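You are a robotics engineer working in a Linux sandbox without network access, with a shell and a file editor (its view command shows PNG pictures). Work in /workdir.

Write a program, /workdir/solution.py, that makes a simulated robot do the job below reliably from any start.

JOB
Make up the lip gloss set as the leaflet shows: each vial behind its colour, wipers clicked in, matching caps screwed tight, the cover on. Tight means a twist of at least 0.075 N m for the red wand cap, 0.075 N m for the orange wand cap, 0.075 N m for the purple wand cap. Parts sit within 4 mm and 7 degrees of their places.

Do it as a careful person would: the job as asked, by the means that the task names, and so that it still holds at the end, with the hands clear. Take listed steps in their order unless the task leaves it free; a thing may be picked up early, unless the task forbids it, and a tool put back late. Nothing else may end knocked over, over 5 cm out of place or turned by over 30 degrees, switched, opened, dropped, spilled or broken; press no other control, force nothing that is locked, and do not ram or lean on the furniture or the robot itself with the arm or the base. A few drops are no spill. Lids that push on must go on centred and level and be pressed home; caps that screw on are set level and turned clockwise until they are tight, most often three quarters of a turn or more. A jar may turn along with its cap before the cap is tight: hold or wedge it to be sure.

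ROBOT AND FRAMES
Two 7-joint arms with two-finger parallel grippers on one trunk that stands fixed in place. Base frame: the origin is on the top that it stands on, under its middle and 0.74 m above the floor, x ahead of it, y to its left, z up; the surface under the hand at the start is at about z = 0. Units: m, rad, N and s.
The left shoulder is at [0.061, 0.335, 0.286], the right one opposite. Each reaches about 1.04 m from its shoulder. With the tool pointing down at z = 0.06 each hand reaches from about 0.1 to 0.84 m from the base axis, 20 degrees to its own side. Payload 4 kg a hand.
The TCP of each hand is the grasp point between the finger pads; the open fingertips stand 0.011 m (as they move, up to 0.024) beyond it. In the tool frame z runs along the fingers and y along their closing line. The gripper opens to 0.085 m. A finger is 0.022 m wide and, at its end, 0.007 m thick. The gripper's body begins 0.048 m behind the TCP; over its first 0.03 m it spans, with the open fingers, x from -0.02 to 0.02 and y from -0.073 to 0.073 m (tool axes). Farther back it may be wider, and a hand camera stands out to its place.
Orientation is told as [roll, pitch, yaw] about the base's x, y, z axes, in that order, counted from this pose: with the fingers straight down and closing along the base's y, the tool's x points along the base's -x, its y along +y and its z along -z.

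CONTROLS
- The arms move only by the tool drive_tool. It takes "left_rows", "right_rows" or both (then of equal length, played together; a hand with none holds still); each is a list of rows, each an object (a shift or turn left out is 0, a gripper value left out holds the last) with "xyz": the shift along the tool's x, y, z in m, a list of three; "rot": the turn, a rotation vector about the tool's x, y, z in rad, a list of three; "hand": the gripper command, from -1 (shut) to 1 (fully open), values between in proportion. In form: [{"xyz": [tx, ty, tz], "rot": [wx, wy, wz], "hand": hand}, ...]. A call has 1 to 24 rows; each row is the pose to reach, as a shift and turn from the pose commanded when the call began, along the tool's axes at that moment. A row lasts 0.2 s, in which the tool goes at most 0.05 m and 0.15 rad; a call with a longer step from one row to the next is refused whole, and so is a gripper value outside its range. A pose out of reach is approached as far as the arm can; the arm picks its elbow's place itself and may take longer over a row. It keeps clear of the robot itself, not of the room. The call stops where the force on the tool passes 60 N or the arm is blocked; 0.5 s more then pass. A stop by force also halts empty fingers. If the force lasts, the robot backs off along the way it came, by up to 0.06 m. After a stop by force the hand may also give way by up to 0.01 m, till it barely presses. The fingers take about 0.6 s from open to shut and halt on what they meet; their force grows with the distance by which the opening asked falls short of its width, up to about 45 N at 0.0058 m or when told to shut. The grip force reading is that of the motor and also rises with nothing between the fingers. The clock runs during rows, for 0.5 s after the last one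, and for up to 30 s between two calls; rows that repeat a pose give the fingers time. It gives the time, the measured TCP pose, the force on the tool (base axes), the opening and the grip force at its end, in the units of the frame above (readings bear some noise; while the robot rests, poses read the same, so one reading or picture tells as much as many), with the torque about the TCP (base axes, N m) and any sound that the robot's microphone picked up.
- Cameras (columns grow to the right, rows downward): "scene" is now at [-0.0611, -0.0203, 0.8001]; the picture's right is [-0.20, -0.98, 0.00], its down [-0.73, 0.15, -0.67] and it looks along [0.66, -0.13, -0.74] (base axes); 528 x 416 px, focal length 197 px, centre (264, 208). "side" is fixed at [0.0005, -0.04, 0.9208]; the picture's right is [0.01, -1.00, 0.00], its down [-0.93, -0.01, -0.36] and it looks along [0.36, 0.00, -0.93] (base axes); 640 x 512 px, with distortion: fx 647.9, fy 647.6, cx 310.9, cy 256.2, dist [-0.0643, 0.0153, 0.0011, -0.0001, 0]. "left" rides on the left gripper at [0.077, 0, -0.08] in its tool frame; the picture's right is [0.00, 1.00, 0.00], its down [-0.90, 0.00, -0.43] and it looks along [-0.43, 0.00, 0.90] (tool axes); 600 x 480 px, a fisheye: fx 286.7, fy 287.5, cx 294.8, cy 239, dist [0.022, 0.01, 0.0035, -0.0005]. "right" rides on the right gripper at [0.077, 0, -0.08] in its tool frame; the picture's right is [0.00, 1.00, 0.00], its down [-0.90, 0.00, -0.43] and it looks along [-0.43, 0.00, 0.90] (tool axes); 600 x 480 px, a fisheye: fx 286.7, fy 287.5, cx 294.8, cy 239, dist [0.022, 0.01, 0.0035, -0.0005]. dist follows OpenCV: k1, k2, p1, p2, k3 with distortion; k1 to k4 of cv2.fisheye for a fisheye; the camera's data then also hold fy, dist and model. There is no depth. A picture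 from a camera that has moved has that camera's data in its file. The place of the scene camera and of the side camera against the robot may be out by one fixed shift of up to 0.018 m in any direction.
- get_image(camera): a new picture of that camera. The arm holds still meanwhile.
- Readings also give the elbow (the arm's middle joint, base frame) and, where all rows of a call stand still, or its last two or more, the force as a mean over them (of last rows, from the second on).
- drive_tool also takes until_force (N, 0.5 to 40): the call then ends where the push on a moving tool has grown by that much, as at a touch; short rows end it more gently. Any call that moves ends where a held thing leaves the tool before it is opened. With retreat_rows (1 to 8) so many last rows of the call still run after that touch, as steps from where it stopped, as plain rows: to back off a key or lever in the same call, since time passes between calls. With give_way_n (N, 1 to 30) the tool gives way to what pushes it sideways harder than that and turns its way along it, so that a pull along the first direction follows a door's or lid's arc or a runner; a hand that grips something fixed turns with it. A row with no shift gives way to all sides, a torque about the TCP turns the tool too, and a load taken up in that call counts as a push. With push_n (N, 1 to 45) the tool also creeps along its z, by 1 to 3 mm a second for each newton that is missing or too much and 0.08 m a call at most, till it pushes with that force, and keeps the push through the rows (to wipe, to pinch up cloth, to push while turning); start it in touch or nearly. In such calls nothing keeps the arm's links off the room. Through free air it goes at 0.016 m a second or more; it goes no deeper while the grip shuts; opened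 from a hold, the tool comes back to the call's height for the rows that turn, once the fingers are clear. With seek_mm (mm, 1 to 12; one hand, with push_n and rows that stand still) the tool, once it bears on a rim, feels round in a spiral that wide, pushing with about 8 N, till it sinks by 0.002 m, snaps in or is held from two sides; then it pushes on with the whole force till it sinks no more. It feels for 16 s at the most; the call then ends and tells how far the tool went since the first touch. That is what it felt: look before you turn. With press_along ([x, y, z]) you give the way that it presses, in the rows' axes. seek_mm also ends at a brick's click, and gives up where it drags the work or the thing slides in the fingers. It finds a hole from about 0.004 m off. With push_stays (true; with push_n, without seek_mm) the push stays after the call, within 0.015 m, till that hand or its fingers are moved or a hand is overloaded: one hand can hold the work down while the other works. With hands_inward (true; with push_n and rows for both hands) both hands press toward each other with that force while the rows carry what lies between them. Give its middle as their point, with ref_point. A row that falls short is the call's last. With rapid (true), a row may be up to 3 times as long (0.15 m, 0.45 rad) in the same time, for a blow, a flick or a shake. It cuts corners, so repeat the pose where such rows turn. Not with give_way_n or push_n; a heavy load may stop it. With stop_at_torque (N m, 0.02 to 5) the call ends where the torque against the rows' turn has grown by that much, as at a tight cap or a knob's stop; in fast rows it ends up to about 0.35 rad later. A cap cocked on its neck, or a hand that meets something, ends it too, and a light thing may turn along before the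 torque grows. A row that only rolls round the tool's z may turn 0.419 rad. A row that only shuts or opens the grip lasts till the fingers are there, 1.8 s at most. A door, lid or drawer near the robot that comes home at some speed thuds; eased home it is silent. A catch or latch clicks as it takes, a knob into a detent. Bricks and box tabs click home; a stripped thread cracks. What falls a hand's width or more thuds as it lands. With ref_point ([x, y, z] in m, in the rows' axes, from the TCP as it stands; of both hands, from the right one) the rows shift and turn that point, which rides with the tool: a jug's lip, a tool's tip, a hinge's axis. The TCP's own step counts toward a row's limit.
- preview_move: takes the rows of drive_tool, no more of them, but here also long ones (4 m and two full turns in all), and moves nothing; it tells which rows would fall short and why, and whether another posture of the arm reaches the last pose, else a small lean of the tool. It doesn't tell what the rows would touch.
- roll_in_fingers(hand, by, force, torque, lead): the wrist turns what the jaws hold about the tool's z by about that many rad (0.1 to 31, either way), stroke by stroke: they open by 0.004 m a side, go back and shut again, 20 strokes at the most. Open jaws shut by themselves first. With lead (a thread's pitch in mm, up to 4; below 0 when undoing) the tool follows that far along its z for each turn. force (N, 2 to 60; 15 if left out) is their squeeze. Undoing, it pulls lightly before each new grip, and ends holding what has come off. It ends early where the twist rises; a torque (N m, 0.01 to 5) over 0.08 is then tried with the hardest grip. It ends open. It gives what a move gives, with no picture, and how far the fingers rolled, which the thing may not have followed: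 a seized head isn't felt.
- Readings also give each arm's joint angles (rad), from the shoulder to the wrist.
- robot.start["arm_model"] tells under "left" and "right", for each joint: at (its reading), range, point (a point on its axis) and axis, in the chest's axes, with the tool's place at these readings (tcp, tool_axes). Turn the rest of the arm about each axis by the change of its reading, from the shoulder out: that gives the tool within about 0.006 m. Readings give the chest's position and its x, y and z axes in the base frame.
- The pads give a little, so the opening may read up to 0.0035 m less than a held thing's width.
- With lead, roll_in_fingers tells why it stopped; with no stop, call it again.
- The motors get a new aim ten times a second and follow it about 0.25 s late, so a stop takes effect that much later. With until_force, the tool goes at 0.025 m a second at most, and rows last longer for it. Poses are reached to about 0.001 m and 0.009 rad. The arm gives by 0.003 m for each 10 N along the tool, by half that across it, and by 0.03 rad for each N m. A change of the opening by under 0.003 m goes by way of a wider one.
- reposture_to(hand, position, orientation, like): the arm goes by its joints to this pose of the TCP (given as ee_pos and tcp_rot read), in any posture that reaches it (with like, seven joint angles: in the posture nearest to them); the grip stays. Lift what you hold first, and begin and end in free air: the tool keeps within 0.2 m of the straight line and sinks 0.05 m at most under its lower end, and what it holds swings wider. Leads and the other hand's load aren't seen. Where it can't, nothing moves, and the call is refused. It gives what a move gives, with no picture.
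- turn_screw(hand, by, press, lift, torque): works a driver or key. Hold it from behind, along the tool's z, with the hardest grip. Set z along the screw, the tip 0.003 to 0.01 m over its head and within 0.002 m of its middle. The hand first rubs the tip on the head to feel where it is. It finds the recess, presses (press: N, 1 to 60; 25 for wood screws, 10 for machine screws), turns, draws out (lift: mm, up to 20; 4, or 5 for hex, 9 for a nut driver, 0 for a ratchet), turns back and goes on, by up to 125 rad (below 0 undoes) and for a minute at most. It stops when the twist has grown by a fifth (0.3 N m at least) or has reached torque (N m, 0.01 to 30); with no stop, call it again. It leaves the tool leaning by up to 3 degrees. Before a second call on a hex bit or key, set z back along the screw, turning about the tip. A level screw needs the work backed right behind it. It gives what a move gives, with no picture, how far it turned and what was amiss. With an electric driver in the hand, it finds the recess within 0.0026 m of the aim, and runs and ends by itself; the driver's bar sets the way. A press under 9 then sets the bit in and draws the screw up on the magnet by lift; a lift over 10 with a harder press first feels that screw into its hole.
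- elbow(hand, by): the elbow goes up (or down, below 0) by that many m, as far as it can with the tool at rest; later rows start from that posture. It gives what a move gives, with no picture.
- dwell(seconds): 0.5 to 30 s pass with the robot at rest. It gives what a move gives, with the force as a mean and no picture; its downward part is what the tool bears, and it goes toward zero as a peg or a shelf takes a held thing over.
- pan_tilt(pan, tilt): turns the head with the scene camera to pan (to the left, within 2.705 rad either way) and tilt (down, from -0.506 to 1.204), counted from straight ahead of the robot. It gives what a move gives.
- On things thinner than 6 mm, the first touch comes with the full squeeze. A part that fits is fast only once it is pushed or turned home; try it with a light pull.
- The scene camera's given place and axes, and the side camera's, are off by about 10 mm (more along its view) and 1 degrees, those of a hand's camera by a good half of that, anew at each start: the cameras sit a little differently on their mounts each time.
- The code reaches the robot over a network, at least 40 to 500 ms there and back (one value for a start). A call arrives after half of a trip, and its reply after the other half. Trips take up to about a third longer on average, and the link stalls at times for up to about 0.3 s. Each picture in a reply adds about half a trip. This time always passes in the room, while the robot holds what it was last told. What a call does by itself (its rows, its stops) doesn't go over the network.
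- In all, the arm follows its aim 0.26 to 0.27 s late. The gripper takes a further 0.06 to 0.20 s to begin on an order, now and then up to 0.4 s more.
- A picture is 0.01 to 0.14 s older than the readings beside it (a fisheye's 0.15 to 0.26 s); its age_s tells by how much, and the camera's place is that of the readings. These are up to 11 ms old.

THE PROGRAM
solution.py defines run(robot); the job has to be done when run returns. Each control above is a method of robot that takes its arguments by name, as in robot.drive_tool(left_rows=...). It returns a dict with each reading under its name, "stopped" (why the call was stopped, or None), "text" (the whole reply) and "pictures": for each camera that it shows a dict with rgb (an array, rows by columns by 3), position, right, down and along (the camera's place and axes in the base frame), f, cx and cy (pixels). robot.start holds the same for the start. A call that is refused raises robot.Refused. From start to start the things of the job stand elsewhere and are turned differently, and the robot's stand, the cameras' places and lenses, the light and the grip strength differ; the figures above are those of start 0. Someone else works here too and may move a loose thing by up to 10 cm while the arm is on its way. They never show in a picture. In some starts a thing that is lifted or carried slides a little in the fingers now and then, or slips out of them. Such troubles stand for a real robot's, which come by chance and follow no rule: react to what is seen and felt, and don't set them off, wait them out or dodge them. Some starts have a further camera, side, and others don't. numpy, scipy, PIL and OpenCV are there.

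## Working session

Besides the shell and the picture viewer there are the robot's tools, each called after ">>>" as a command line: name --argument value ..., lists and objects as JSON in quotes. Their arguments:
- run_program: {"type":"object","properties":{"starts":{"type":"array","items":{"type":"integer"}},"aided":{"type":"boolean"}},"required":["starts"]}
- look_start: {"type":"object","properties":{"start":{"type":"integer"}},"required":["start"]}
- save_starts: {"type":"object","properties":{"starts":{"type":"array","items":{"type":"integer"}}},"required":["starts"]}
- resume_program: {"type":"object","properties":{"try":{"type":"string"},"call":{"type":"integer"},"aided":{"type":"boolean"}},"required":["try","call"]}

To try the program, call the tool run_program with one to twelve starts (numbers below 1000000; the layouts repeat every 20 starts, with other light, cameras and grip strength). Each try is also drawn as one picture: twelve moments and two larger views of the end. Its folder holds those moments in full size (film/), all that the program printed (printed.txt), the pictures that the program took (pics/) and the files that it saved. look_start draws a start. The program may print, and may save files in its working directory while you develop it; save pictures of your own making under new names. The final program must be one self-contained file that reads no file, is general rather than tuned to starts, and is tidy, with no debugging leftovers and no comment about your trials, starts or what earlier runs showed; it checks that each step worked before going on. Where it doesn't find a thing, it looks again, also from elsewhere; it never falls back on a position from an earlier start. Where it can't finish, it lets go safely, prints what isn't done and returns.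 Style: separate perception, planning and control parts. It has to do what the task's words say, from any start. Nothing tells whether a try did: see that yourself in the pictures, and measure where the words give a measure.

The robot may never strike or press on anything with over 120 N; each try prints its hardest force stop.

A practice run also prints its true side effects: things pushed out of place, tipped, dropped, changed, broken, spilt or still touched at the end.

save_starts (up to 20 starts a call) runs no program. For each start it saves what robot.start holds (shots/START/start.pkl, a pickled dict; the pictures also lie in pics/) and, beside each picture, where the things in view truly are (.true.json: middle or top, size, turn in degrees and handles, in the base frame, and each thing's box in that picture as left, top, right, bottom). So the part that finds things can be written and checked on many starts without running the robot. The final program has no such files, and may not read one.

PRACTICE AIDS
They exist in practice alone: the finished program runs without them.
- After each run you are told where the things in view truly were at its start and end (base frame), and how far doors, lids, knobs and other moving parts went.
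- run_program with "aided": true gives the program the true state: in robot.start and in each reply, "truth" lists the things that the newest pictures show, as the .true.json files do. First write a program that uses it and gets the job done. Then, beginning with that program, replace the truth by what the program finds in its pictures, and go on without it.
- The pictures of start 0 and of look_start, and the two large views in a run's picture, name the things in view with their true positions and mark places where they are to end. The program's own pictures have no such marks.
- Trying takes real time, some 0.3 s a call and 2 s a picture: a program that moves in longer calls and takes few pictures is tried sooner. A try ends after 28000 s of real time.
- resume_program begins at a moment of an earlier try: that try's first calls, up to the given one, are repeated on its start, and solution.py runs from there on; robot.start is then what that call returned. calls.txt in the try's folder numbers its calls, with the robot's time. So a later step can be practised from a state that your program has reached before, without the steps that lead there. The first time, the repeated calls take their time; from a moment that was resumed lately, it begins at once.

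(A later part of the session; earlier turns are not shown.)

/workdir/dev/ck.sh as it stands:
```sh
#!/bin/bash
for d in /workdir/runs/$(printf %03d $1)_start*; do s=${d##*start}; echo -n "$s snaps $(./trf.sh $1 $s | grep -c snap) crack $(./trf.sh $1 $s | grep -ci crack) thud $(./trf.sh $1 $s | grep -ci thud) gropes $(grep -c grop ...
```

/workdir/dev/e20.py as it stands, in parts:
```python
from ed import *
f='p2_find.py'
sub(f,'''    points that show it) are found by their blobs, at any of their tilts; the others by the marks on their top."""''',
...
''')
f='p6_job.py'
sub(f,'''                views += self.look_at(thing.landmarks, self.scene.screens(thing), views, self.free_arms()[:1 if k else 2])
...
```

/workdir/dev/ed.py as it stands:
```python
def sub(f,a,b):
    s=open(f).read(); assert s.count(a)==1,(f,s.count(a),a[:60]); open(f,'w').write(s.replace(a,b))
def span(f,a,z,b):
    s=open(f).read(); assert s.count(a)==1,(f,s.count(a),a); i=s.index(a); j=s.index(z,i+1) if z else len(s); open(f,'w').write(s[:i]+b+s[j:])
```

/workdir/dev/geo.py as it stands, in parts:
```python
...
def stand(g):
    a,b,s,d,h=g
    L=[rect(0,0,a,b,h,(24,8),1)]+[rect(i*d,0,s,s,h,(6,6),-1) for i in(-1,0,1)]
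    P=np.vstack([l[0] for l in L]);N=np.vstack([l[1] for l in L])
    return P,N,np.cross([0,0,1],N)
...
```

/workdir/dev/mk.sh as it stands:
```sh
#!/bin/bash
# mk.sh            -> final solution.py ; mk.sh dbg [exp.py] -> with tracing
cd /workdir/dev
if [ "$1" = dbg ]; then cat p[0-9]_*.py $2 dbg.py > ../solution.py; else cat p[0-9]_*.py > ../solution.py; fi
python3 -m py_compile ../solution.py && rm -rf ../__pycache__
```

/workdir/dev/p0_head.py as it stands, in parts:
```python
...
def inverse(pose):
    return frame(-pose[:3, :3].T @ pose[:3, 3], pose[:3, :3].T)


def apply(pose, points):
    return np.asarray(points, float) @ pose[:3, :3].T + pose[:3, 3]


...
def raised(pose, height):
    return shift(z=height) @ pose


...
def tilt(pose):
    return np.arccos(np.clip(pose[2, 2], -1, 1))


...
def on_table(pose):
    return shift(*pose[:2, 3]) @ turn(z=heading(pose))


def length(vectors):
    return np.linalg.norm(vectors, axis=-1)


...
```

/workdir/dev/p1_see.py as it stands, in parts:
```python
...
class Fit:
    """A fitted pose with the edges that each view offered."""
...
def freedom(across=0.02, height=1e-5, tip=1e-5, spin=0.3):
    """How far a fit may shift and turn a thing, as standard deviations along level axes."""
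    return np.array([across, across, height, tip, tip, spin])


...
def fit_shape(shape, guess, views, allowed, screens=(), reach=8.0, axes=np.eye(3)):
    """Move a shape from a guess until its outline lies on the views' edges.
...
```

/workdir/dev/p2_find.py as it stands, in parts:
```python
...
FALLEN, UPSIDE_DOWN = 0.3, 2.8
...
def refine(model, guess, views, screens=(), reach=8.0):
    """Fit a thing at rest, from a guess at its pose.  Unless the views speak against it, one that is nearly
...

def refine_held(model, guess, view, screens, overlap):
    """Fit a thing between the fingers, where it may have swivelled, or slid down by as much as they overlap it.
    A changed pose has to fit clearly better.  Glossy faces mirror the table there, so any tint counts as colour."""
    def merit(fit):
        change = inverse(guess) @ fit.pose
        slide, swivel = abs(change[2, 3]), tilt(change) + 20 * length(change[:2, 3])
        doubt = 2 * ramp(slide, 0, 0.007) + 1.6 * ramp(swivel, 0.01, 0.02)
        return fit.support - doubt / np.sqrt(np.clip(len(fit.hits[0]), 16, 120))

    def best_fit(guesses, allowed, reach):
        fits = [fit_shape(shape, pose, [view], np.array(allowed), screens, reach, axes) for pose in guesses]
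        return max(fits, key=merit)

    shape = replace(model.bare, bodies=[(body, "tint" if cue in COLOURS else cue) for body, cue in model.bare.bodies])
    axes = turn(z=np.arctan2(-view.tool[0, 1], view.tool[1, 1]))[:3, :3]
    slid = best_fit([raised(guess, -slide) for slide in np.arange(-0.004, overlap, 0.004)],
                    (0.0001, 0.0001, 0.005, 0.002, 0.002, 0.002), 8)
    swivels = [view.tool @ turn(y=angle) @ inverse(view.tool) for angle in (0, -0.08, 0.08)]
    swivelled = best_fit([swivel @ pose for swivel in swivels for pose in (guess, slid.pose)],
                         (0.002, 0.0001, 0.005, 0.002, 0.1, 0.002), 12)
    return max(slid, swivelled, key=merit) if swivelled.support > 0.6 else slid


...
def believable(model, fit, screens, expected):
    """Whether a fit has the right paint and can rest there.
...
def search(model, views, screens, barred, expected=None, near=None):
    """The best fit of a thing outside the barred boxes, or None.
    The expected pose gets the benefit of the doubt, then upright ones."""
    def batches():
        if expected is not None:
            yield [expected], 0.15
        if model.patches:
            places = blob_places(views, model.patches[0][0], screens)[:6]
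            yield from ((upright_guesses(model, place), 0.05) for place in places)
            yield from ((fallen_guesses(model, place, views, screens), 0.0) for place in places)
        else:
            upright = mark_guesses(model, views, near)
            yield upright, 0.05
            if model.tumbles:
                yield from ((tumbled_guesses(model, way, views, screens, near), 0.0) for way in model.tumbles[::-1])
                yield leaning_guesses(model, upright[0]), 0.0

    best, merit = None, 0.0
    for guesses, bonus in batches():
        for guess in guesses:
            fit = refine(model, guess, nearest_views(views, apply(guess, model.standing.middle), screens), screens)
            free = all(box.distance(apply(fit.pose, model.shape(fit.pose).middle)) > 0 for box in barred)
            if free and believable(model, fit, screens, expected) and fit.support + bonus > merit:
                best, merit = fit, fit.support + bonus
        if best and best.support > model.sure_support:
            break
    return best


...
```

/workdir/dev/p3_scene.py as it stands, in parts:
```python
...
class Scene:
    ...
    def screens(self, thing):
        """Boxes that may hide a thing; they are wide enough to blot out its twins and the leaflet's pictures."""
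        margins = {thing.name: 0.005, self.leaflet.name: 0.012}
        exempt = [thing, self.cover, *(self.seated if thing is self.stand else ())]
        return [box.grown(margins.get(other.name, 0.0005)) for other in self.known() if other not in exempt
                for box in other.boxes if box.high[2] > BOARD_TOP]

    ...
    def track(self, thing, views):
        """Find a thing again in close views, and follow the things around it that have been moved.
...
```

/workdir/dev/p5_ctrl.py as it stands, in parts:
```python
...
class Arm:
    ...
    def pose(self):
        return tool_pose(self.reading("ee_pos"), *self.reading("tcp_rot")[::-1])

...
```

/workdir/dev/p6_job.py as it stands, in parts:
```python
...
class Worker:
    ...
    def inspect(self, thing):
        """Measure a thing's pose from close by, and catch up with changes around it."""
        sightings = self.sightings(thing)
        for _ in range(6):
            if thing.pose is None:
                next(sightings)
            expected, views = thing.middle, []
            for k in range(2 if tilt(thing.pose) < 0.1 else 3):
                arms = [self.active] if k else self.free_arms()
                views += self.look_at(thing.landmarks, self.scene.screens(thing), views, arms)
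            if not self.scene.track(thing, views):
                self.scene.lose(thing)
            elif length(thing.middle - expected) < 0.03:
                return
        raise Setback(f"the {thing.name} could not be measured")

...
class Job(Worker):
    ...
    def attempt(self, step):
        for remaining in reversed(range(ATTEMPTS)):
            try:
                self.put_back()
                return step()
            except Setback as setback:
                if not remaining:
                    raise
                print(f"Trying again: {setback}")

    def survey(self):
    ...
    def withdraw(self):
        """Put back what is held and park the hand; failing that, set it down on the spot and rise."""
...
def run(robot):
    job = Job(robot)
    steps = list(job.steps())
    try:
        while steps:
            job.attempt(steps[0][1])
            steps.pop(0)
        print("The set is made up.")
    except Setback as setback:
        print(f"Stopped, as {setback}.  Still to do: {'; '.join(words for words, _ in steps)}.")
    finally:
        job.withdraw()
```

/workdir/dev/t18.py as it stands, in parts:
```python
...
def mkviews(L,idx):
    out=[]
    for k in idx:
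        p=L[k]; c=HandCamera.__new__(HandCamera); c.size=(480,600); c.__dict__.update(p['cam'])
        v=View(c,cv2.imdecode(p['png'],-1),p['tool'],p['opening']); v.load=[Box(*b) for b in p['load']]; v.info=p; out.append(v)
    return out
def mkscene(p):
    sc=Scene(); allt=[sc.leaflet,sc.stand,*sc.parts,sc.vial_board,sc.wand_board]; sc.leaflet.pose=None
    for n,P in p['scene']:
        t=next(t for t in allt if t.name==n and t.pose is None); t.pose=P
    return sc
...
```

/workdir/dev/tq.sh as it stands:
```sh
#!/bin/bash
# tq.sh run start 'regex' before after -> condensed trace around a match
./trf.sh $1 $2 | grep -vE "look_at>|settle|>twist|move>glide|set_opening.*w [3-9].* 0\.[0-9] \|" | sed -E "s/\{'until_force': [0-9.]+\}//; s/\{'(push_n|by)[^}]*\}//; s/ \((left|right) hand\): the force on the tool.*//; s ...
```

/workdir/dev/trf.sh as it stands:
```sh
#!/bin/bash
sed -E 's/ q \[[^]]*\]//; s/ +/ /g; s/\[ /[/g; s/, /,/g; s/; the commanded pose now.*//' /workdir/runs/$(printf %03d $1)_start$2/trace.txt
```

```bash
cd /workdir/dev; cat > e21.py <<'E'
from ed import *
f='p2_find.py'
sub(f,'''def refine_held(''','''def excused(shape, fit, screens):
    """The same fit, judged with each view allowed its own small error of calibration."""
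    judged = []
    for edges in fit.edges:
        own = fit_shape(shape, fit.pose, [edges.view], freedom(0.001, spin=1e-5), screens, 5)
        error = inverse(fit.pose) @ own.pose
        small = length(error[:3, 3]) < 0.0025
        judged.append(replace(own.edges[0], points=apply(error, own.edges[0].points)) if small else edges)
    return Fit(fit.pose, judged)


def refine_held(''')
sub(f,'''            free = all(box.distance''','''            if guess is expected and model.patches and tilt(fit.pose) < FALLEN:
                fit = excused(model.standing, fit, screens)
            free = all(box.distance''')
E
python3 e21.py; cat > t40.py <<'E'
from t18 import *
import re
for d in sorted(sum([glob.glob('/workdir/runs/%03d_start*/'%int(r)) for r in sys.argv[1:]],[])):
    L=pickle.load(open(d+'log.pkl','rb')); good=[]; bad=[]; empty=[]
    for line in open(d+'trace.txt'):
        m=re.match(r'  LOC (.*?(?:vial|wiper|cap)) \[([\d, ]+)\] True sup (\S+) \S+ \[(.*?)\] \[(.*?)\]',line)
        if not m: continue
        idx=eval(m[2]+','); pos=np.array(m[4].split(),float)/1e3
        if len(idx)!=2 or pos[2]<.011: continue
        sc=mkscene(L[max(idx)]); c=[t for t in sc.parts if t.name==m[1] and t.pose is not None]
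        if not c: continue
        th=min(c,key=lambda t:length(t.pose[:3,3]-pos))
        if length(th.pose[:2,3]-sc.stand.pose[:2,3])>.05: continue
        V=mkviews(L,idx); scr=sc.screens(th)
        f=refine(th.model,th.pose,V,scr); g=excused(th.model.standing,f,scr); good.append('%s%.0f>%.0f'%(th.model.kind[0],100*f.support,100*g.support))
        if th.model.kind=='vial':
            w=sc.wipers['red']; scr=sc.screens(w); P=raised(on_table(f.pose),.074); f=refine(w.model,P,V,scr); g=excused(w.model.standing,f,scr)
            empty.append('%.0f>%.0f%s%s'%(100*f.support,100*g.support,'!'*int(believable(w.model,f,scr,P)),'*'*int(believable(w.model,g,scr,P))))
    print(d[-9:],*good,'| empty',*empty,flush=True)
E
export OMP_NUM_THREADS=1; python3 t40.py 24 > o1.txt & python3 t40.py 26; wait; cat o1.txt
```

```text
tart1082/ v92>93 v86>86 v75>76 w96>97 w98>98 w98>98 c92>89 c96>96 c96>95 c84>86 c94>96 c85>85 | empty 34>38 49>50 55>57
tart2303/ v71>71 v89>89 v81>81 w80>80 w91>91 w88>88 c85>86 c91>91 c80>79 c91>91 c66>68 c74>72 | empty 35>43 0>0 34>57
art51744/ v54>79 v77>89 v72>84 w74>99 w69>100 w69>100 c90>93 c88>88 c89>86 c75>72 c89>90 c81>81 | empty 23>21 50>50 25>56
_start58/ v88>87 v83>82 v75>75 w98>99 w99>99 w100>100 c84>87 c94>96 c92>90 c88>88 c86>86 c81>83 | empty 58>62 48>48 52>54
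_start59/ v67>74 v73>76 w83>90 w84>83 w82>85 c82>86 c85>85 c89>90 c88>88 c89>88 c87>87 | empty 41>43 44>41
_start64/ v83>84 v86>86 v78>79 w99>100 w99>99 w100>99 c78>86 c92>92 c78>84 c66>68 c76>80 c84>84 | empty 49>58 44>48 46>48
_start74/ v83>84 v85>87 v67>70 w99>98 w100>100 w83>82 c82>95 c94>94 c92>93 c88>88 c79>80 c76>76 | empty 62>62 52>53 41>44
rt777714/ v85>86 v75>78 v75>75 w98>99 w93>97 w92>95 c85>85 c94>94 c87>88 c82>82 c60>60 c69>67 | empty 25>55 48>48 41>41
_start40/ v84>83 v76>86 v71>70 w78>82 w83>88 w76>75 c96>96 c96>96 c96>96 c71>70 c89>92 c83>85 | empty 39>49 40>44 35>48
_start41/ v85>85 v87>84 v78>77 w99>99 w98>98 w93>94 c92>94 c95>93 c94>94 c87>88 c79>79 c82>86 | empty 52>56 49>49 30>31
_start42/ v76>86 v90>88 v90>90 w94>94 w99>99 w100>100 c90>93 c85>83 c92>94 c96>96 c86>86 c83>83 | empty 36>36 38>41 75>100
_start43/ v76>76 v92>91 v79>81 w99>99 w93>93 w92>92 c82>81 c88>88 c90>90 c86>88 c72>70 c56>59 | empty 36>42 45>45 42>48
_start45/ v81>81 v73>72 v81>81 w100>100 w95>93 w94>94 c86>84 c94>96 c91>91 c94>94 c86>85 c90>90 | empty 35>51 43>43 0>46
_start46/ v85>84 v91>94 w97>96 w94>96 w95>94 c87>88 c88>85 c94>91 c78>76 c90>88 c75>74 | empty 39>47 44>43
_start47/ v96>97 v88>87 v88>87 w85>85 w98>98 w96>96 c70>86 c82>80 c81>96 c87>85 c83>85 c81>83 | empty 46>47 0>46 43>50
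_start48/ v70>69 v83>83 v76>77 w90>89 w91>90 w90>90 c70>88 c86>86 c80>81 c86>80 c83>83 c87>87 | empty 75>75 29>41 52>50
```

```bash
cd /workdir; sed -n 392,397p runs/026_start74/calls.txt | cut -c1-150; cat > solution.py <<'E'
import numpy as np
def run(robot):
    def tw():
        return np.mean([robot.dwell(seconds=.5)['right_ft_torque'][2] for _ in range(4)])
    def step(a,push,hand=None):
        row={'rot':[0,0,a]}
        r=robot.drive_tool(right_rows=[row,row],push_n=push)
        print(a,push,r['right_tcp_rot'][2],r['right_gripper_force'],'%.3f'%tw(),[l for l in r['text'].split('\n') if 'heard' in l])
    for k in range(6): step(.011,8)
    robot.drive_tool(right_rows=[{'hand':-1}])
    for k in range(14): step(.011,20)
E
```

```text
392 1098.0 s drive_tool
393 1099.1 s drive_tool
394 1100.2 s drive_tool
395 1101.5 s dwell
396 1102.7 s dwell
397 1103.9 s dwell
```

>>> resume_program --try "026_start74" --call 392

```text
start 74: the program ran to its end; ended at 1218 s after 101 calls; force stops 0; side effects: gs purple cap is still touched; picture: runs/027_start74/film.png
truly, at the start (base frame, m): gloss stand middle [0.255, 0.105, 0.015], turned -146.0 degrees; red gloss vial middle [0.251, 0.37, 0.044], turned -78.0 degrees; orange gloss vial middle [0.277, 0.329, 0.044], turned 172.0 degrees; purple gloss vial middle [0.24, 0.424, 0.044], turned -78.0 degrees; clear cover middle [0.26, -0.124, 0.058], turned -102.0 degrees; white wiper middle [0.168, 0.409, 0.017], turned -78.0 degrees; red wand cap middle [0.155, -0.157, 0.055], turned -102.0 degrees; white wiper middle [0.18, 0.355, 0.017], turned -78.0 degrees; orange wand cap middle [0.178, -0.05, 0.055], turned -102.0 degrees; white wiper middle [0.191, 0.301, 0.017], turned -78.0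 degrees; purple wand cap middle [0.167, -0.104, 0.055], turned -102.0 degrees; gloss set leaflet middle [0.443, 0.13, 0.133], turned -91.0 degrees; vial board middle [0.217, 0.363, 0.009], turned -78.0 degrees; wand board middle [0.211, -0.113, 0.032], turned -102.0 degrees
truly, at the end (base frame, m): gloss stand middle [0.255, 0.106, 0.015], turned -150.0 degrees; red gloss vial middle [0.291, 0.127, 0.048], turned 29.0 degrees; orange gloss vial middle [0.255, 0.106, 0.048], turned -61.0 degrees; purple gloss vial middle [0.219, 0.085, 0.047], turned -63.0 degrees; clear cover middle [0.26, -0.124, 0.058], turned -102.0 degrees; white wiper middle [0.219, 0.085, 0.078], turned -116.0 degrees; red wand cap middle [0.291, 0.127, 0.063], turned -17.0 degrees; white wiper middle [0.255, 0.106, 0.078], turned -150.0 degrees; orange wand cap middle [0.255, 0.106, 0.063], turned -136.0 degrees; white wiper middle [0.291, 0.127, 0.078], turned -149.0 degrees; purple wand cap middle [0.219, 0.085, 0.063], turned -147.0 degrees; vial board middle [0.217, 0.363, 0.009], turned -78.0 degrees; wand board middle [0.211, -0.113, 0.032], turned -102.0 degrees; gloss set leaflet middle [0.443, 0.13, 0.133], turned -91.0 degrees
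0.011 8 -3.079 24.5 0.020 []
0.011 8 -3.089 23.4 0.033 []
0.011 8 -3.096 23.3 0.148 []
0.011 8 -3.105 23.7 0.268 []
0.011 8 -3.115 23.3 0.250 []
0.011 8 -3.124 22.9 0.270 []
0.011 20 -3.138 29.6 0.223 []
0.011 20 3.133 29.1 0.222 []
0.011 20 3.123 30.0 0.225 []
0.011 20 3.112 29.9 0.203 []
0.011 20 3.1 29.5 0.200 []
0.011 20 3.089 30.0 0.198 []
0.011 20 3.075 29.6 0.190 []
0.011 20 3.061 30.1 0.188 []
0.011 20 3.051 29.9 0.093 []
0.011 20 3.046 29.6 0.150 []
0.011 20 3.033 29.9 0.130 []
0.011 20 3.019 30.1 0.133 []
0.011 20 3.011 29.6 0.168 []
0.011 20 2.998 29.6 0.178 []
```

```bash
cd /workdir/dev; for d in ../runs/02{4,5,6}_start*; do r=${d##*/}; echo "${r}: $(./trf.sh $((10#${r%%_*})) ${d##*start} | grep -m1 'squeeze' | sed -E 's/.* w ([0-9.]+ [0-9.]+).*/\1/')"; done | paste - - - -; ./trf.sh 24 43 | grep -m3 -E "tighten" | cut -c1-170
```

```text
024_start40: 22.0 11.0	024_start41: 21.9 9.4	024_start42: 36.1 22.5	024_start43: 61.3 25.3
024_start45: 22.0 13.0	024_start46: 22.1 24.1	024_start47: 22.1 11.3	024_start48: 22.1 20.6
025_start49: 21.9 18.7	025_start50: 22.1 16.1	025_start51: 22.5 21.2	025_start52: 21.9 22.8
025_start53: 22.1 18.3	025_start55: 21.9 14.7	025_start56: 21.9 19.6	025_start57: 21.7 15.6
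026_start1082: 35.9 22.2	026_start2303: 61.3 31.3	026_start51744: 61.3 25.1	026_start58: 22.2 22.3
026_start59: 22.1 18.6	026_start64: 61.1 23.9	026_start74: 22.6 13.7	026_start777714: 22.0 16.8
#312 t=822 fit_cap>tighten>squeeze>set_opening R [268.2 240. 111.9] [-0.009,-0.005,-2.991] F [-0.5,0.3,-0.9] T [0.0,-0.02,-0.02] w 22.4 17.6 | 
#313 t=823 fit_cap>tighten {'push_n': 8} R [268.5 240.7 111.8] [-0.009,-0.007,-3.014] F [-0.9,-2.4,6.7] T [-0.11,0.07,-0.01] w 22.4 17.9 | 
#314 t=824 fit_cap>tighten {'push_n': 8} R [268.7 240.8 111.8] [-0.009,-0.005,-3.035] F [-1.9,-2.3,8.2] T [-0.15,0.06,0.07] w 22.4 17.9 | 
```

```bash
cd /workdir/dev; ./trf.sh 24 46 | grep -m3 -E "tighten" | cut -c1-170
```

```text
#246 t=668 fit_cap>tighten>squeeze>set_opening R [154.5 -75.5 111.2] [0.003,-0.004,-3.026] F [-0.4,-1.0,-0.5] T [-0.01,0.0,0.02] w 22.5 24.7 | 
#247 t=669 fit_cap>tighten {'push_n': 8} R [154.9 -74.5 110.9] [0.003,-0.005,-3.044] F [-0.4,-1.3,11.1] T [-0.16,0.07,0.02] w 22.5 24.7 | 
#248 t=670 fit_cap>tighten {'push_n': 8} R [154.9 -74.8 110.9] [0.003,-0.005,-3.07] F [-2.4,0.3,8.8] T [-0.03,0.06,0.03] w 22.5 25.7 | 
```

```bash
cd /workdir; sed -i 's/range(6): step(.011,8)/range(12): step(.011,8)/' solution.py
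```

```text
(no output)
```

>>> resume_program --try "024_start46" --call 246

```text
start 46: the program ran to its end; ended at 808 s after 131 calls; force stops 0; side effects: gs red cap is still touched; picture: runs/028_start46/film.png
truly, at the start (base frame, m): gloss stand middle [0.188, -0.051, 0.015], turned 35.0 degrees; red gloss vial middle [0.299, 0.208, 0.044], turned -107.0 degrees; orange gloss vial middle [0.282, 0.155, 0.044], turned -107.0 degrees; purple gloss vial middle [0.315, 0.261, 0.044], turned -107.0 degrees; clear cover middle [0.357, -0.316, 0.058], turned -161.0 degrees; white wiper middle [0.257, 0.285, 0.017], turned 58.0 degrees; red wand cap middle [0.252, -0.353, 0.055], turned -90.0 degrees; white wiper middle [0.229, 0.229, 0.017], turned -107.0 degrees; orange wand cap middle [0.252, -0.243, 0.055], turned -90.0 degrees; white wiper middle [0.203, 0.161, 0.017], turned 68.0 degrees; purple wand cap middle [0.252, -0.298, 0.055], turned -90.0 degrees; gloss set leaflet middle [0.501, -0.023, 0.133], turned -91.0 degrees; wand board middle [0.297, -0.298, 0.032], turned -90.0 degrees; vial board middle [0.265, 0.218, 0.009], turned -107.0 degrees
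truly, at the end (base frame, m): gloss stand middle [0.188, -0.051, 0.015], turned 34.0 degrees; red gloss vial middle [0.154, -0.074, 0.047], turned -59.0 degrees; orange gloss vial middle [0.189, -0.051, 0.048], turned 124.0 degrees; purple gloss vial middle [0.224, -0.027, 0.048], turned 124.0 degrees; clear cover middle [0.357, -0.316, 0.058], turned -161.0 degrees; white wiper middle [0.224, -0.027, 0.078], turned -56.0 degrees; red wand cap middle [0.154, -0.074, 0.063], turned -34.0 degrees; white wiper middle [0.189, -0.051, 0.078], turned -144.0 degrees; orange wand cap middle [0.252, -0.243, 0.055], turned -90.0 degrees; white wiper middle [0.154, -0.074, 0.078], turned 67.0 degrees; purple wand cap middle [0.252, -0.298, 0.055], turned -90.0 degrees; vial board middle [0.265, 0.218, 0.009], turned -107.0 degrees; wand board middle [0.297, -0.298, 0.032], turned -90.0 degrees; gloss set leaflet middle [0.501, -0.023, 0.133], turned -91.0 degrees
0.011 8 -3.035 25.1 -0.022 []
0.011 8 -3.047 24.2 0.007 []
0.011 8 -3.054 24.8 -0.002 []
0.011 8 -3.07 25.1 0.003 []
0.011 8 -3.077 24.7 0.022 []
0.011 8 -3.086 24.3 0.105 []
0.011 8 -3.098 25.1 0.105 []
0.011 8 -3.106 24.6 0.205 []
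0.011 8 -3.115 25.0 0.205 []
0.011 8 -3.124 24.3 0.223 []
0.011 8 -3.136 24.7 0.222 []
0.011 8 3.136 24.6 0.212 []
0.011 20 3.129 42.2 0.237 []
0.011 20 3.112 42.1 0.250 []
0.011 20 3.103 42.3 0.268 []
0.011 20 3.091 42.2 0.280 []
0.011 20 3.084 42.0 0.312 []
0.011 20 3.072 41.8 0.302 []
0.011 20 3.06 41.7 0.298 []
0.011 20 3.049 41.6 0.330 []
0.011 20 3.037 42.0 0.328 []
0.011 20 3.026 41.9 0.330 []
0.011 20 3.021 42.1 0.370 []
0.011 20 3.007 42.3 0.393 []
0.011 20 2.996 42.4 0.410 []
0.011 20 2.986 42.2 0.440 []
```

```bash
cd /workdir/dev; ./tq.sh 26 2303 SETBACK 6 3 160; cat > e22.py <<'E'
from ed import *
f='p6_job.py'
sub(f,'''            if not self.scene.track(thing, views):''','''            if not (views and self.scene.track(thing, views)):''')
sub(f,'''        print("The set is made up.")
    except Setback as setback:
        print(f"Stopped, as {setback}.  Still to do: {'; '.join(words for words, _ in steps)}.")
    finally:
        job.withdraw()''','''    except Setback as setback:
        print(f"Stopped, as {setback}.")
    finally:
        job.withdraw()
        print(f"Still to do: {'; '.join(words for words, _ in steps)}." if steps else "The set is made up.")''')
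E
python3 e22.py; ./mk.sh dbg; tail -22 p6_job.py
```

```text
 LOC orange cap [92,93] True sup 0.90 0.2s [280.3 201.4 73.2] [0. -0. -0.8] 
 LOC purple cap [94,95] True sup 0.84 0.2s [259.5 -99.1 64. ] [-0. -0. -0.] 
#376 fetch>take>move>swing>reposture R [259.7 -98.7 149.7] [0.002,0.0,-2.614] F [0.5,-0.2,-0.1] T [-0.02,0.01,0.02] w 32.3 0.0 | 
#378 fetch>take>descend>glide>fly  R [259.6 -99.9 131.6] [0.002,0.0,-2.623] F [-0.5,-0.3,0.1] T [-0.03,0.03,0.02] w 37.4 0.2 | 
#379 fit_cap>fetch>take>look PIC 96
 CONF purple cap False sup 0.26/31 [259.5 -99.1 64. ] [-0. -0. -0.] 
 SETBACK the purple cap is no longer where it was
 LOC purple cap [97,98] True sup 0.80 0.2s [259.6 -98.8 64. ] [-0. 0. -0.] 
#385 fetch>take>move>swing>reposture R [259.9 -99. 149.3] [-0.002,-0.004,-2.613] F [0.7,0.4,-0.4] T [-0.02,0.04,0.01] w 37.4 0.2 | 
#387 fetch>take>descend>glide>fly  R [259.1 -99.2 131.6] [0.0,0.005,-2.623] F [0.7,-0.3,1.0] T [-0.04,-0.01,-0.01] w 37.4 0.1 | 
        try:
            self.attempt(lambda: self.move(self.active, self.active.reach.park))
        except Setback:
            with suppress(Setback):
                if self.active.load:
                    self.active.feel(raised(self.active.aim, -self.active.aim[2, 3]), step=0.004)
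                    self.active.release()
                self.active.glide(self.planner.space(self.active).aloft(self.active.aim))


def run(robot):
    job = Job(robot)
    steps = list(job.steps())
    try:
        while steps:
            job.attempt(steps[0][1])
            steps.pop(0)
    except Setback as setback:
        print(f"Stopped, as {setback}.")
    finally:
        job.withdraw()
        print(f"Still to do: {'; '.join(words for words, _ in steps)}." if steps else "The set is made up.")
```

>>> run_program --starts '[60,61,62,63,65,66,67,68]'

```text
start 60: the program ran to its end; ended at 1077 s after 434 calls; force stops 0; side effects: none; picture: runs/029_start60/film.png
truly, at the start (base frame, m): gloss stand middle [0.431, 0.026, 0.015], turned 143.0 degrees; red gloss vial middle [0.429, 0.255, 0.044], turned -86.0 degrees; orange gloss vial middle [0.433, 0.2, 0.044], turned -86.0 degrees; purple gloss vial middle [0.425, 0.31, 0.044], turned -86.0 degrees; clear cover middle [0.409, -0.249, 0.058], turned -116.0 degrees; white wiper middle [0.344, 0.305, 0.017], turned 153.0 degrees; red wand cap middle [0.3, -0.257, 0.055], turned -116.0 degrees; white wiper middle [0.348, 0.245, 0.017], turned -131.0 degrees; orange wand cap middle [0.338, -0.135, 0.054], turned -26.0 degrees; white wiper middle [0.356, 0.205, 0.017], turned -143.0 degrees; purple wand cap middle [0.324, -0.208, 0.055], turned -116.0 degrees; gloss set leaflet middle [0.618, 0.02, 0.133], turned -90.0 degrees; wand board middle [0.364, -0.227, 0.032], turned -116.0 degrees; vial board middle [0.394, 0.252, 0.009], turned -86.0 degrees
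truly, at the end (base frame, m): gloss stand middle [0.43, 0.025, 0.015], turned 141.0 degrees; red gloss vial middle [0.462, -0.002, 0.048], turned -40.0 degrees; orange gloss vial middle [0.43, 0.025, 0.048], turned -131.0 degrees; purple gloss vial middle [0.398, 0.051, 0.048], turned -131.0 degrees; clear cover middle [0.43, 0.025, 0.061], turned 141.0 degrees; white wiper middle [0.398, 0.051, 0.078], turned 124.0 degrees; red wand cap middle [0.462, -0.002, 0.063], turned -178.0 degrees; white wiper middle [0.43, 0.025, 0.078], turned 169.0 degrees; orange wand cap middle [0.43, 0.025, 0.063], turned -88.0 degrees; white wiper middle [0.462, -0.002, 0.078], turned -122.0 degrees; purple wand cap middle [0.398, 0.051, 0.063], turned -176.0 degrees; vial board middle [0.394, 0.252, 0.009], turned -86.0 degrees; wand board middle [0.364, -0.227, 0.032], turned -116.0 degrees
The set is made up.

start 61: the program ran to its end; ended at 1068 s after 403 calls; force stops 0; side effects: none; picture: runs/029_start61/film.png
truly, at the start (base frame, m): gloss stand middle [0.34, 0.09, 0.015], turned 168.0 degrees; red gloss vial middle [0.349, 0.367, 0.044], turned -101.0 degrees; orange gloss vial middle [0.356, 0.319, 0.044], turned -74.0 degrees; purple gloss vial middle [0.359, 0.421, 0.044], turned -101.0 degrees; clear cover middle [0.363, -0.109, 0.058], turned -86.0 degrees; white wiper middle [0.288, 0.435, 0.017], turned -101.0 degrees; red wand cap middle [0.272, -0.171, 0.055], turned -86.0 degrees; white wiper middle [0.292, 0.39, 0.017], turned 151.0 degrees; orange wand cap middle [0.264, -0.061, 0.055], turned -86.0 degrees; white wiper middle [0.265, 0.337, 0.017], turned -111.0 degrees; purple wand cap middle [0.268, -0.116, 0.055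], turned -86.0 degrees; gloss set leaflet middle [0.539, 0.09, 0.133], turned -90.0 degrees; wand board middle [0.313, -0.113, 0.032], turned -86.0 degrees; vial board middle [0.315, 0.373, 0.009], turned -101.0 degrees
truly, at the end (base frame, m): gloss stand middle [0.34, 0.09, 0.015], turned 165.0 degrees; red gloss vial middle [0.381, 0.08, 0.048], turned 74.0 degrees; orange gloss vial middle [0.34, 0.09, 0.048], turned -107.0 degrees; purple gloss vial middle [0.3, 0.101, 0.048], turned -107.0 degrees; clear cover middle [0.34, 0.091, 0.061], turned 165.0 degrees; white wiper middle [0.3, 0.101, 0.078], turned -167.0 degrees; red wand cap middle [0.381, 0.08, 0.063], turned -120.0 degrees; white wiper middle [0.34, 0.09, 0.078], turned 122.0 degrees; orange wand cap middle [0.34, 0.09, 0.063], turned -149.0 degrees; white wiper middle [0.381, 0.08, 0.078], turned 127.0 degrees; purple wand cap middle [0.3, 0.101, 0.063], turned -149.0 degrees; vial board middle [0.315, 0.373, 0.009], turned -101.0 degrees; wand board middle [0.313, -0.113, 0.032], turned -86.0 degrees; gloss set leaflet middle [0.539, 0.09, 0.133], turned -90.0 degrees
The set is made up.

start 62: the program ran to its end; ended at 1168 s after 474 calls; force stops 0; side effects: none; picture: runs/029_start62/film.png
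truly, at the start (base frame, m): gloss stand middle [0.209, 0.256, 0.015], turned -68.0 degrees; red gloss vial middle [0.42, 0.232, 0.044], turned -88.0 degrees; orange gloss vial middle [0.421, 0.177, 0.044], turned -88.0 degrees; purple gloss vial middle [0.418, 0.287, 0.044], turned -88.0 degrees; clear cover middle [0.372, -0.257, 0.058], turned -82.0 degrees; white wiper middle [0.345, 0.285, 0.017], turned -88.0 degrees; red wand cap middle [0.285, -0.324, 0.055], turned -82.0 degrees; white wiper middle [0.347, 0.23, 0.017], turned -88.0 degrees; orange wand cap middle [0.288, -0.199, 0.054], turned 179.0 degrees; white wiper middle [0.348, 0.175, 0.017], turned -88.0 degrees; purple wand cap middle [0.301, -0.281, 0.054], turned 22.0 degrees; gloss set leaflet middle [0.611, 0.037, 0.133], turned -93.0 degrees; vial board middle [0.385, 0.231, 0.009], turned -88.0 degrees; wand board middle [0.323, -0.264, 0.032], turned -82.0 degrees
truly, at the end (base frame, m): gloss stand middle [0.243, 0.158, 0.015], turned -96.0 degrees; red gloss vial middle [0.247, 0.2, 0.048], turned -7.0 degrees; orange gloss vial middle [0.243, 0.158, 0.048], turned -98.0 degrees; purple gloss vial middle [0.238, 0.116, 0.048], turned 172.0 degrees; clear cover middle [0.243, 0.158, 0.061], turned -97.0 degrees; white wiper middle [0.238, 0.116, 0.078], turned -178.0 degrees; red wand cap middle [0.247, 0.2, 0.063], turned -171.0 degrees; white wiper middle [0.243, 0.158, 0.078], turned -86.0 degrees; orange wand cap middle [0.243, 0.158, 0.063], turned -121.0 degrees; white wiper middle [0.247, 0.2, 0.078], turned -92.0 degrees; purple wand cap middle [0.238, 0.116, 0.063], turned 97.0 degrees; wand board middle [0.323, -0.264, 0.032], turned -82.0 degrees; vial board middle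 [0.385, 0.231, 0.009], turned -88.0 degrees
The set is made up.

start 63: the program ran to its end; ended at 1328 s after 518 calls; force stops 0; side effects: none; picture: runs/029_start63/film.png
truly, at the start (base frame, m): gloss stand middle [0.166, 0.36, 0.015], turned -73.0 degrees; red gloss vial middle [0.368, 0.425, 0.044], turned -83.0 degrees; orange gloss vial middle [0.375, 0.37, 0.044], turned -83.0 degrees; purple gloss vial middle [0.362, 0.479, 0.044], turned -83.0 degrees; clear cover middle [0.363, -0.069, 0.058], turned 55.0 degrees; white wiper middle [0.289, 0.47, 0.017], turned -83.0 degrees; red wand cap middle [0.277, -0.152, 0.055], turned -72.0 degrees; white wiper middle [0.318, 0.398, 0.017], turned -169.0 degrees; orange wand cap middle [0.26, -0.035, 0.054], turned 24.0 degrees; white wiper middle [0.317, 0.353, 0.017], turned -141.0 degrees; purple wand cap middle [0.26, -0.1, 0.055], turned -72.0 degrees; wand board middle [0.302, -0.086, 0.032], turned -72.0 degrees; vial board middle [0.334, 0.42, 0.009], turned -83.0 degrees; gloss set leaflet middle [0.556, 0.168, 0.133], turned -93.0 degrees
truly, at the end (base frame, m): gloss stand middle [0.284, 0.197, 0.015], turned -77.0 degrees; red gloss vial middle [0.275, 0.238, 0.048], turned -169.0 degrees; orange gloss vial middle [0.284, 0.197, 0.048], turned 11.0 degrees; purple gloss vial middle [0.293, 0.156, 0.048], turned -169.0 degrees; clear cover middle [0.284, 0.197, 0.061], turned 103.0 degrees; white wiper middle [0.293, 0.156, 0.078], turned 124.0 degrees; red wand cap middle [0.275, 0.238, 0.063], turned -17.0 degrees; white wiper middle [0.284, 0.197, 0.078], turned 137.0 degrees; orange wand cap middle [0.284, 0.197, 0.063], turned 108.0 degrees; white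 wiper middle [0.275, 0.238, 0.078], turned -178.0 degrees; purple wand cap middle [0.293, 0.156, 0.063], turned -18.0 degrees; vial board middle [0.334, 0.42, 0.009], turned -83.0 degrees; gloss set leaflet middle [0.556, 0.168, 0.133], turned -93.0 degrees; wand board middle [0.302, -0.086, 0.032], turned -72.0 degrees
Trying again: the orange vial slipped out of the fingers
The set is made up.

start 65: the program ran to its end; ended at 1063 s after 420 calls; force stops 0; side effects: none; picture: runs/029_start65/film.png
truly, at the start (base frame, m): gloss stand middle [0.296, 0.172, 0.015], turned 150.0 degrees; red gloss vial middle [0.381, 0.376, 0.044], turned -75.0 degrees; orange gloss vial middle [0.394, 0.323, 0.044], turned -75.0 degrees; purple gloss vial middle [0.367, 0.43, 0.044], turned -75.0 degrees; clear cover middle [0.449, -0.144, 0.058], turned -100.0 degrees; white wiper middle [0.283, 0.401, 0.017], turned 32.0 degrees; red wand cap middle [0.346, -0.182, 0.055], turned -100.0 degrees; white wiper middle [0.31, 0.358, 0.017], turned -75.0 degrees; orange wand cap middle [0.364, -0.074, 0.055], turned -100.0 degrees; white wiper middle [0.324, 0.305, 0.017], turned -75.0 degrees; purple wand cap middle [0.355, -0.128, 0.055], turned -100.0 degrees; wand board middle [0.399, -0.135, 0.032], turned -100.0 degrees; gloss set leaflet middle [0.618, 0.12, 0.133], turned -90.0 degrees; vial board middle [0.347, 0.368, 0.009], turned -75.0 degrees; post board middle [0.615, 0.108, 0.671], turned -90.0 degrees; marble base middle [0.615, 0.348, 0.669], turned -90.0 degrees
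truly, at the end (base frame, m): gloss stand middle [0.289, 0.175, 0.015], turned 147.0 degrees; red gloss vial middle [0.324, 0.152, 0.048], turned -34.0 degrees; orange gloss vial middle [0.289, 0.175, 0.048], turned -124.0 degrees; purple gloss vial middle [0.254, 0.198, 0.048], turned -125.0 degrees; clear cover middle [0.289, 0.176, 0.061], turned -33.0 degrees; white wiper middle [0.254, 0.198, 0.078], turned -34.0 degrees; red wand cap middle [0.324, 0.152, 0.063], turned -11.0 degrees; white wiper middle [0.289, 0.175, 0.078], turned -98.0 degrees; orange wand cap middle [0.289, 0.175, 0.063], turned -11.0 degrees; white wiper middle [0.324, 0.152, 0.078], turned -73.0 degrees; purple wand cap middle [0.254, 0.198, 0.063], turned -12.0 degrees; vial board middle [0.347, 0.368, 0.009], turned -75.0 degrees; wand board middle [0.399, -0.135, 0.032], turned -100.0 degrees; gloss set leaflet middle [0.618, 0.12, 0.133], turned -90.0 degrees
The set is made up.

start 66: the program ran to its end; ended at 1190 s after 428 calls; force stops 0; side effects: none; picture: runs/029_start66/film.png
truly, at the start (base frame, m): gloss stand middle [0.188, -0.051, 0.015], turned 35.0 degrees; red gloss vial middle [0.299, 0.208, 0.044], turned -107.0 degrees; orange gloss vial middle [0.282, 0.155, 0.044], turned -107.0 degrees; purple gloss vial middle [0.315, 0.261, 0.044], turned -107.0 degrees; clear cover middle [0.357, -0.316, 0.058], turned -161.0 degrees; white wiper middle [0.257, 0.285, 0.017], turned 58.0 degrees; red wand cap middle [0.252, -0.353, 0.055], turned -90.0 degrees; white wiper middle [0.229, 0.229, 0.017], turned -107.0 degrees; orange wand cap middle [0.252, -0.243, 0.055], turned -90.0 degrees; white wiper middle [0.203, 0.161, 0.017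], turned 68.0 degrees; purple wand cap middle [0.252, -0.298, 0.055], turned -90.0 degrees; gloss set leaflet middle [0.501, -0.023, 0.133], turned -91.0 degrees; wand board middle [0.297, -0.298, 0.032], turned -90.0 degrees; vial board middle [0.265, 0.218, 0.009], turned -107.0 degrees
truly, at the end (base frame, m): gloss stand middle [0.188, -0.044, 0.015], turned 33.0 degrees; red gloss vial middle [0.153, -0.066, 0.048], turned -58.0 degrees; orange gloss vial middle [0.188, -0.044, 0.048], turned 121.0 degrees; purple gloss vial middle [0.223, -0.021, 0.048], turned 121.0 degrees; clear cover middle [0.188, -0.043, 0.061], turned -147.0 degrees; white wiper middle [0.223, -0.021, 0.078], turned -63.0 degrees; red wand cap middle [0.153, -0.066, 0.063], turned -34.0 degrees; white wiper middle [0.188, -0.044, 0.078], turned -49.0 degrees; orange wand cap middle [0.188, -0.044, 0.063], turned -64.0 degrees; white wiper middle [0.153, -0.066, 0.078], turned 71.0 degrees; purple wand cap middle [0.223, -0.021, 0.063], turned -33.0 degrees; wand board middle [0.297, -0.298, 0.032], turned -90.0 degrees; vial board middle [0.265, 0.218, 0.009], turned -107.0 degrees; gloss set leaflet middle [0.501, -0.023, 0.133], turned -91.0 degrees
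The set is made up.

start 67: the program ran to its end; ended at 1262 s after 458 calls; force stops 0; side effects: none; picture: runs/029_start67/film.png
truly, at the start (base frame, m): gloss stand middle [0.257, 0.11, 0.015], turned 0.0 degrees; red gloss vial middle [0.368, 0.344, 0.044], turned -105.0 degrees; orange gloss vial middle [0.339, 0.31, 0.044], turned 89.0 degrees; purple gloss vial middle [0.369, 0.402, 0.044], turned 177.0 degrees; clear cover middle [0.383, -0.181, 0.058], turned -107.0 degrees; white wiper middle [0.316, 0.408, 0.017], turned 101.0 degrees; red wand cap middle [0.276, -0.205, 0.055], turned -107.0 degrees; white wiper middle [0.297, 0.363, 0.017], turned -105.0 degrees; orange wand cap middle [0.309, -0.1, 0.055], turned -107.0 degrees; white wiper middle [0.284, 0.326, 0.017], turned 119.0 degrees; purple wand cap middle [0.314, -0.144, 0.054], turned -58.0 degrees; gloss set leaflet middle [0.568, 0.12, 0.133], turned -90.0 degrees; wand board middle [0.335, -0.166, 0.032], turned -107.0 degrees; vial board middle [0.334, 0.353, 0.009], turned -105.0 degrees
truly, at the end (base frame, m): gloss stand middle [0.253, 0.117, 0.015], turned -3.0 degrees; red gloss vial middle [0.212, 0.119, 0.048], turned 86.0 degrees; orange gloss vial middle [0.254, 0.117, 0.048], turned 85.0 degrees; purple gloss vial middle [0.295, 0.114, 0.048], turned 175.0 degrees; clear cover middle [0.254, 0.117, 0.061], turned 177.0 degrees; white wiper middle [0.295, 0.114, 0.078], turned 117.0 degrees; red wand cap middle [0.212, 0.119, 0.063], turned -109.0 degrees; white wiper middle [0.254, 0.117, 0.078], turned 173.0 degrees; orange wand cap middle [0.254, 0.117, 0.063], turned -140.0 degrees; white wiper middle [0.212, 0.119, 0.078], turned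 31.0 degrees; purple wand cap middle [0.295, 0.114, 0.063], turned -60.0 degrees; vial board middle [0.334, 0.353, 0.009], turned -105.0 degrees; wand board middle [0.335, -0.166, 0.032], turned -107.0 degrees; gloss set leaflet middle [0.568, 0.12, 0.133], turned -90.0 degrees
The set is made up.

start 68: the program ran to its end; ended at 1219 s after 427 calls; force stops 0; side effects: none; picture: runs/029_start68/film.png
truly, at the start (base frame, m): gloss stand middle [0.216, 0.068, 0.015], turned 147.0 degrees; red gloss vial middle [0.323, 0.265, 0.044], turned -86.0 degrees; orange gloss vial middle [0.327, 0.21, 0.044], turned -86.0 degrees; purple gloss vial middle [0.319, 0.32, 0.044], turned -86.0 degrees; clear cover middle [0.352, -0.199, 0.058], turned 93.0 degrees; white wiper middle [0.262, 0.319, 0.017], turned 42.0 degrees; red wand cap middle [0.269, -0.303, 0.055], turned -72.0 degrees; white wiper middle [0.25, 0.26, 0.017], turned -86.0 degrees; orange wand cap middle [0.235, -0.198, 0.055], turned -72.0 degrees; white wiper middle [0.254, 0.224, 0.017], turned -72.0 degrees; purple wand cap middle [0.252, -0.251, 0.055], turned -72.0 degrees; gloss set leaflet middle [0.56, -0.01, 0.133], turned -90.0 degrees; wand board middle [0.295, -0.237, 0.032], turned -72.0 degrees; vial board middle [0.288, 0.263, 0.009], turned -86.0 degrees
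truly, at the end (base frame, m): gloss stand middle [0.213, 0.073, 0.015], turned 149.0 degrees; red gloss vial middle [0.249, 0.051, 0.048], turned -33.0 degrees; orange gloss vial middle [0.213, 0.073, 0.048], turned -123.0 degrees; purple gloss vial middle [0.177, 0.095, 0.048], turned -123.0 degrees; clear cover middle [0.213, 0.074, 0.061], turned 149.0 degrees; white wiper middle [0.177, 0.095, 0.078], turned -24.0 degrees; red wand cap middle [0.249, 0.051, 0.063], turned 46.0 degrees; white wiper middle [0.213, 0.073, 0.078], turned -129.0 degrees; orange wand cap middle [0.213, 0.073, 0.063], turned -133.0 degrees; white wiper middle [0.249, 0.051, 0.078], turned -41.0 degrees; purple wand cap middle [0.177, 0.095, 0.063], turned -134.0 degrees; vial board middle [0.288, 0.263, 0.009], turned -86.0 degrees; wand board middle [0.295, -0.237, 0.032], turned -72.0 degrees
The set is made up.
```

```bash
cd /workdir/dev; ./ck.sh 29; for s in 65 66 67 68; do echo "$s: $(./trf.sh 29 $s | grep -E "(CONF|LOC) stand|grope" | sed -E 's/.*grope.*/G/; s/.*sup [^ ]+ ([0-9.]+s )?\[([^ ]+) ([^ ]+) .*/\2,\3/' | tr '\n' ' ')"; done
```

```text
60 snaps 3 crack 0 thud 0 gropes 1 twists: 0.155 0.182 0.195 
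61 snaps 3 crack 0 thud 0 gropes 0 twists: 0.217 0.163 0.240 
62 snaps 3 crack 0 thud 0 gropes 1 twists: 0.220 0.175 0.183 
63 snaps 3 crack 0 thud 1 gropes 2 twists: 0.228 0.172 0.165 
65 snaps 3 crack 0 thud 0 gropes 1 twists: 0.127 0.135 0.122 
66 snaps 3 crack 0 thud 0 gropes 2 twists: 0.210 0.215 0.238 
67 snaps 3 crack 0 thud 0 gropes 2 twists: 0.182 0.220 0.158 
68 snaps 3 crack 0 thud 0 gropes 1 twists: 0.170 0.113 0.128 
65: 295.9,172.5 296.1,172.2 G 288.6,175.8 289.,175.8 289.,175.6 288.8,176. 288.8,175.7 288.7,175.7 288.7,175.8 288.9,175.6 288.9,175.5 289.,174.9 288.1,175.4 289.7,175.1 289.2,174.6 289.,174.6 289.1,174.7 
66: 188.,-50.6 G 187.9,-42.9 188.,-43. 188.1,-42.9 188.,-43.1 188.1,-43.3 188.1,-43.2 187.9,-43.2 188.2,-43. 187.7,-42.9 187.7,-43. 188.1,-42.8 188.,-43.1 187.9,-43.3 187.8,-43.7 188.2,-43.9 187.5,-43.5 G 
67: 257.,109.6 G 253.4,116.4 253.3,116.4 253.5,116.1 G 253.3,116.2 254.1,116.3 253.6,116.3 253.3,116.3 253.2,116.5 253.5,116.4 253.3,116.4 253.5,116.7 253.4,116.5 253.9,116.4 253.5,116.6 253.9,116.6 253.7,116.5 
68: 216.3,68.1 216.6,67.8 G 213.,73.4 213.,73.5 213.6,73.6 213.4,73.6 213.5,73.5 213.3,73.5 213.4,73.3 213.1,73.4 213.2,73.5 212.9,73.1 212.7,73.2 213.6,73. 213.2,73.4 213.3,73.3 213.2,73. 
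```

```bash
cd /workdir/dev && cat mk.sh && ./mk.sh && grep -c _STATE ../solution.py; wc -l ../solution.py; ls /workdir /workdir/dev
```

```text
#!/bin/bash
# mk.sh            -> final solution.py ; mk.sh dbg [exp.py] -> with tracing
cd /workdir/dev
if [ "$1" = dbg ]; then cat p[0-9]_*.py $2 dbg.py > ../solution.py; else cat p[0-9]_*.py > ../solution.py; fi
python3 -m py_compile ../solution.py && rm -rf ../__pycache__
0
2417 ../solution.py
/workdir:
dev
pics
runs
shots
solution.py
start0
view

/workdir/dev:
a5.py
bak16
bak17
bak19
bak20
bak23
calfits.pkl
ck.sh
col.py
dbg.py
dv.py
e1.py
e10.py
e11.py
e12.py
e13.py
e14.py
e15.py
e16.py
e17.py
e18.py
e19.py
e2.py
e20.py
e21.py
e22.py
e3.py
e4.py
e5.py
e6.py
e7.py
e8.py
e9.py
ed.py
eh.py
eh5.py
g2.py
g3.py
g4.py
geo.py
lib0.py
m.py
mk.sh
mt.pkl
mv.py
o1.txt
old
p0_head.py
p1_see.py
p2_find.py
p3_scene.py
p4_plan.py
p5_ctrl.py
p6_job.py
rings.pkl
sm.sh
swivel.py
t1.py
t10.py
t11.py
t12.py
t13.py
t14.py
t15.py
t16.py
t17.py
t18.py
t19.py
t2.py
t20.py
t21.py
t22.py
t23.py
t24.py
t25.py
t26.py
t27.py
t28.py
t29.py
t3.py
t30.py
t31.py
t32.py
t33.py
t34.py
t35.py
t36.py
t37.py
t38.py
t39.py
t4.py
t40.py
t5.py
t6.py
t7.py
t8.py
t9.py
tq.sh
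tr.sh
trf.sh
v1.py
v2.py
v3.py
v4.py
v5.py
xcover.py
xdrop.py
```

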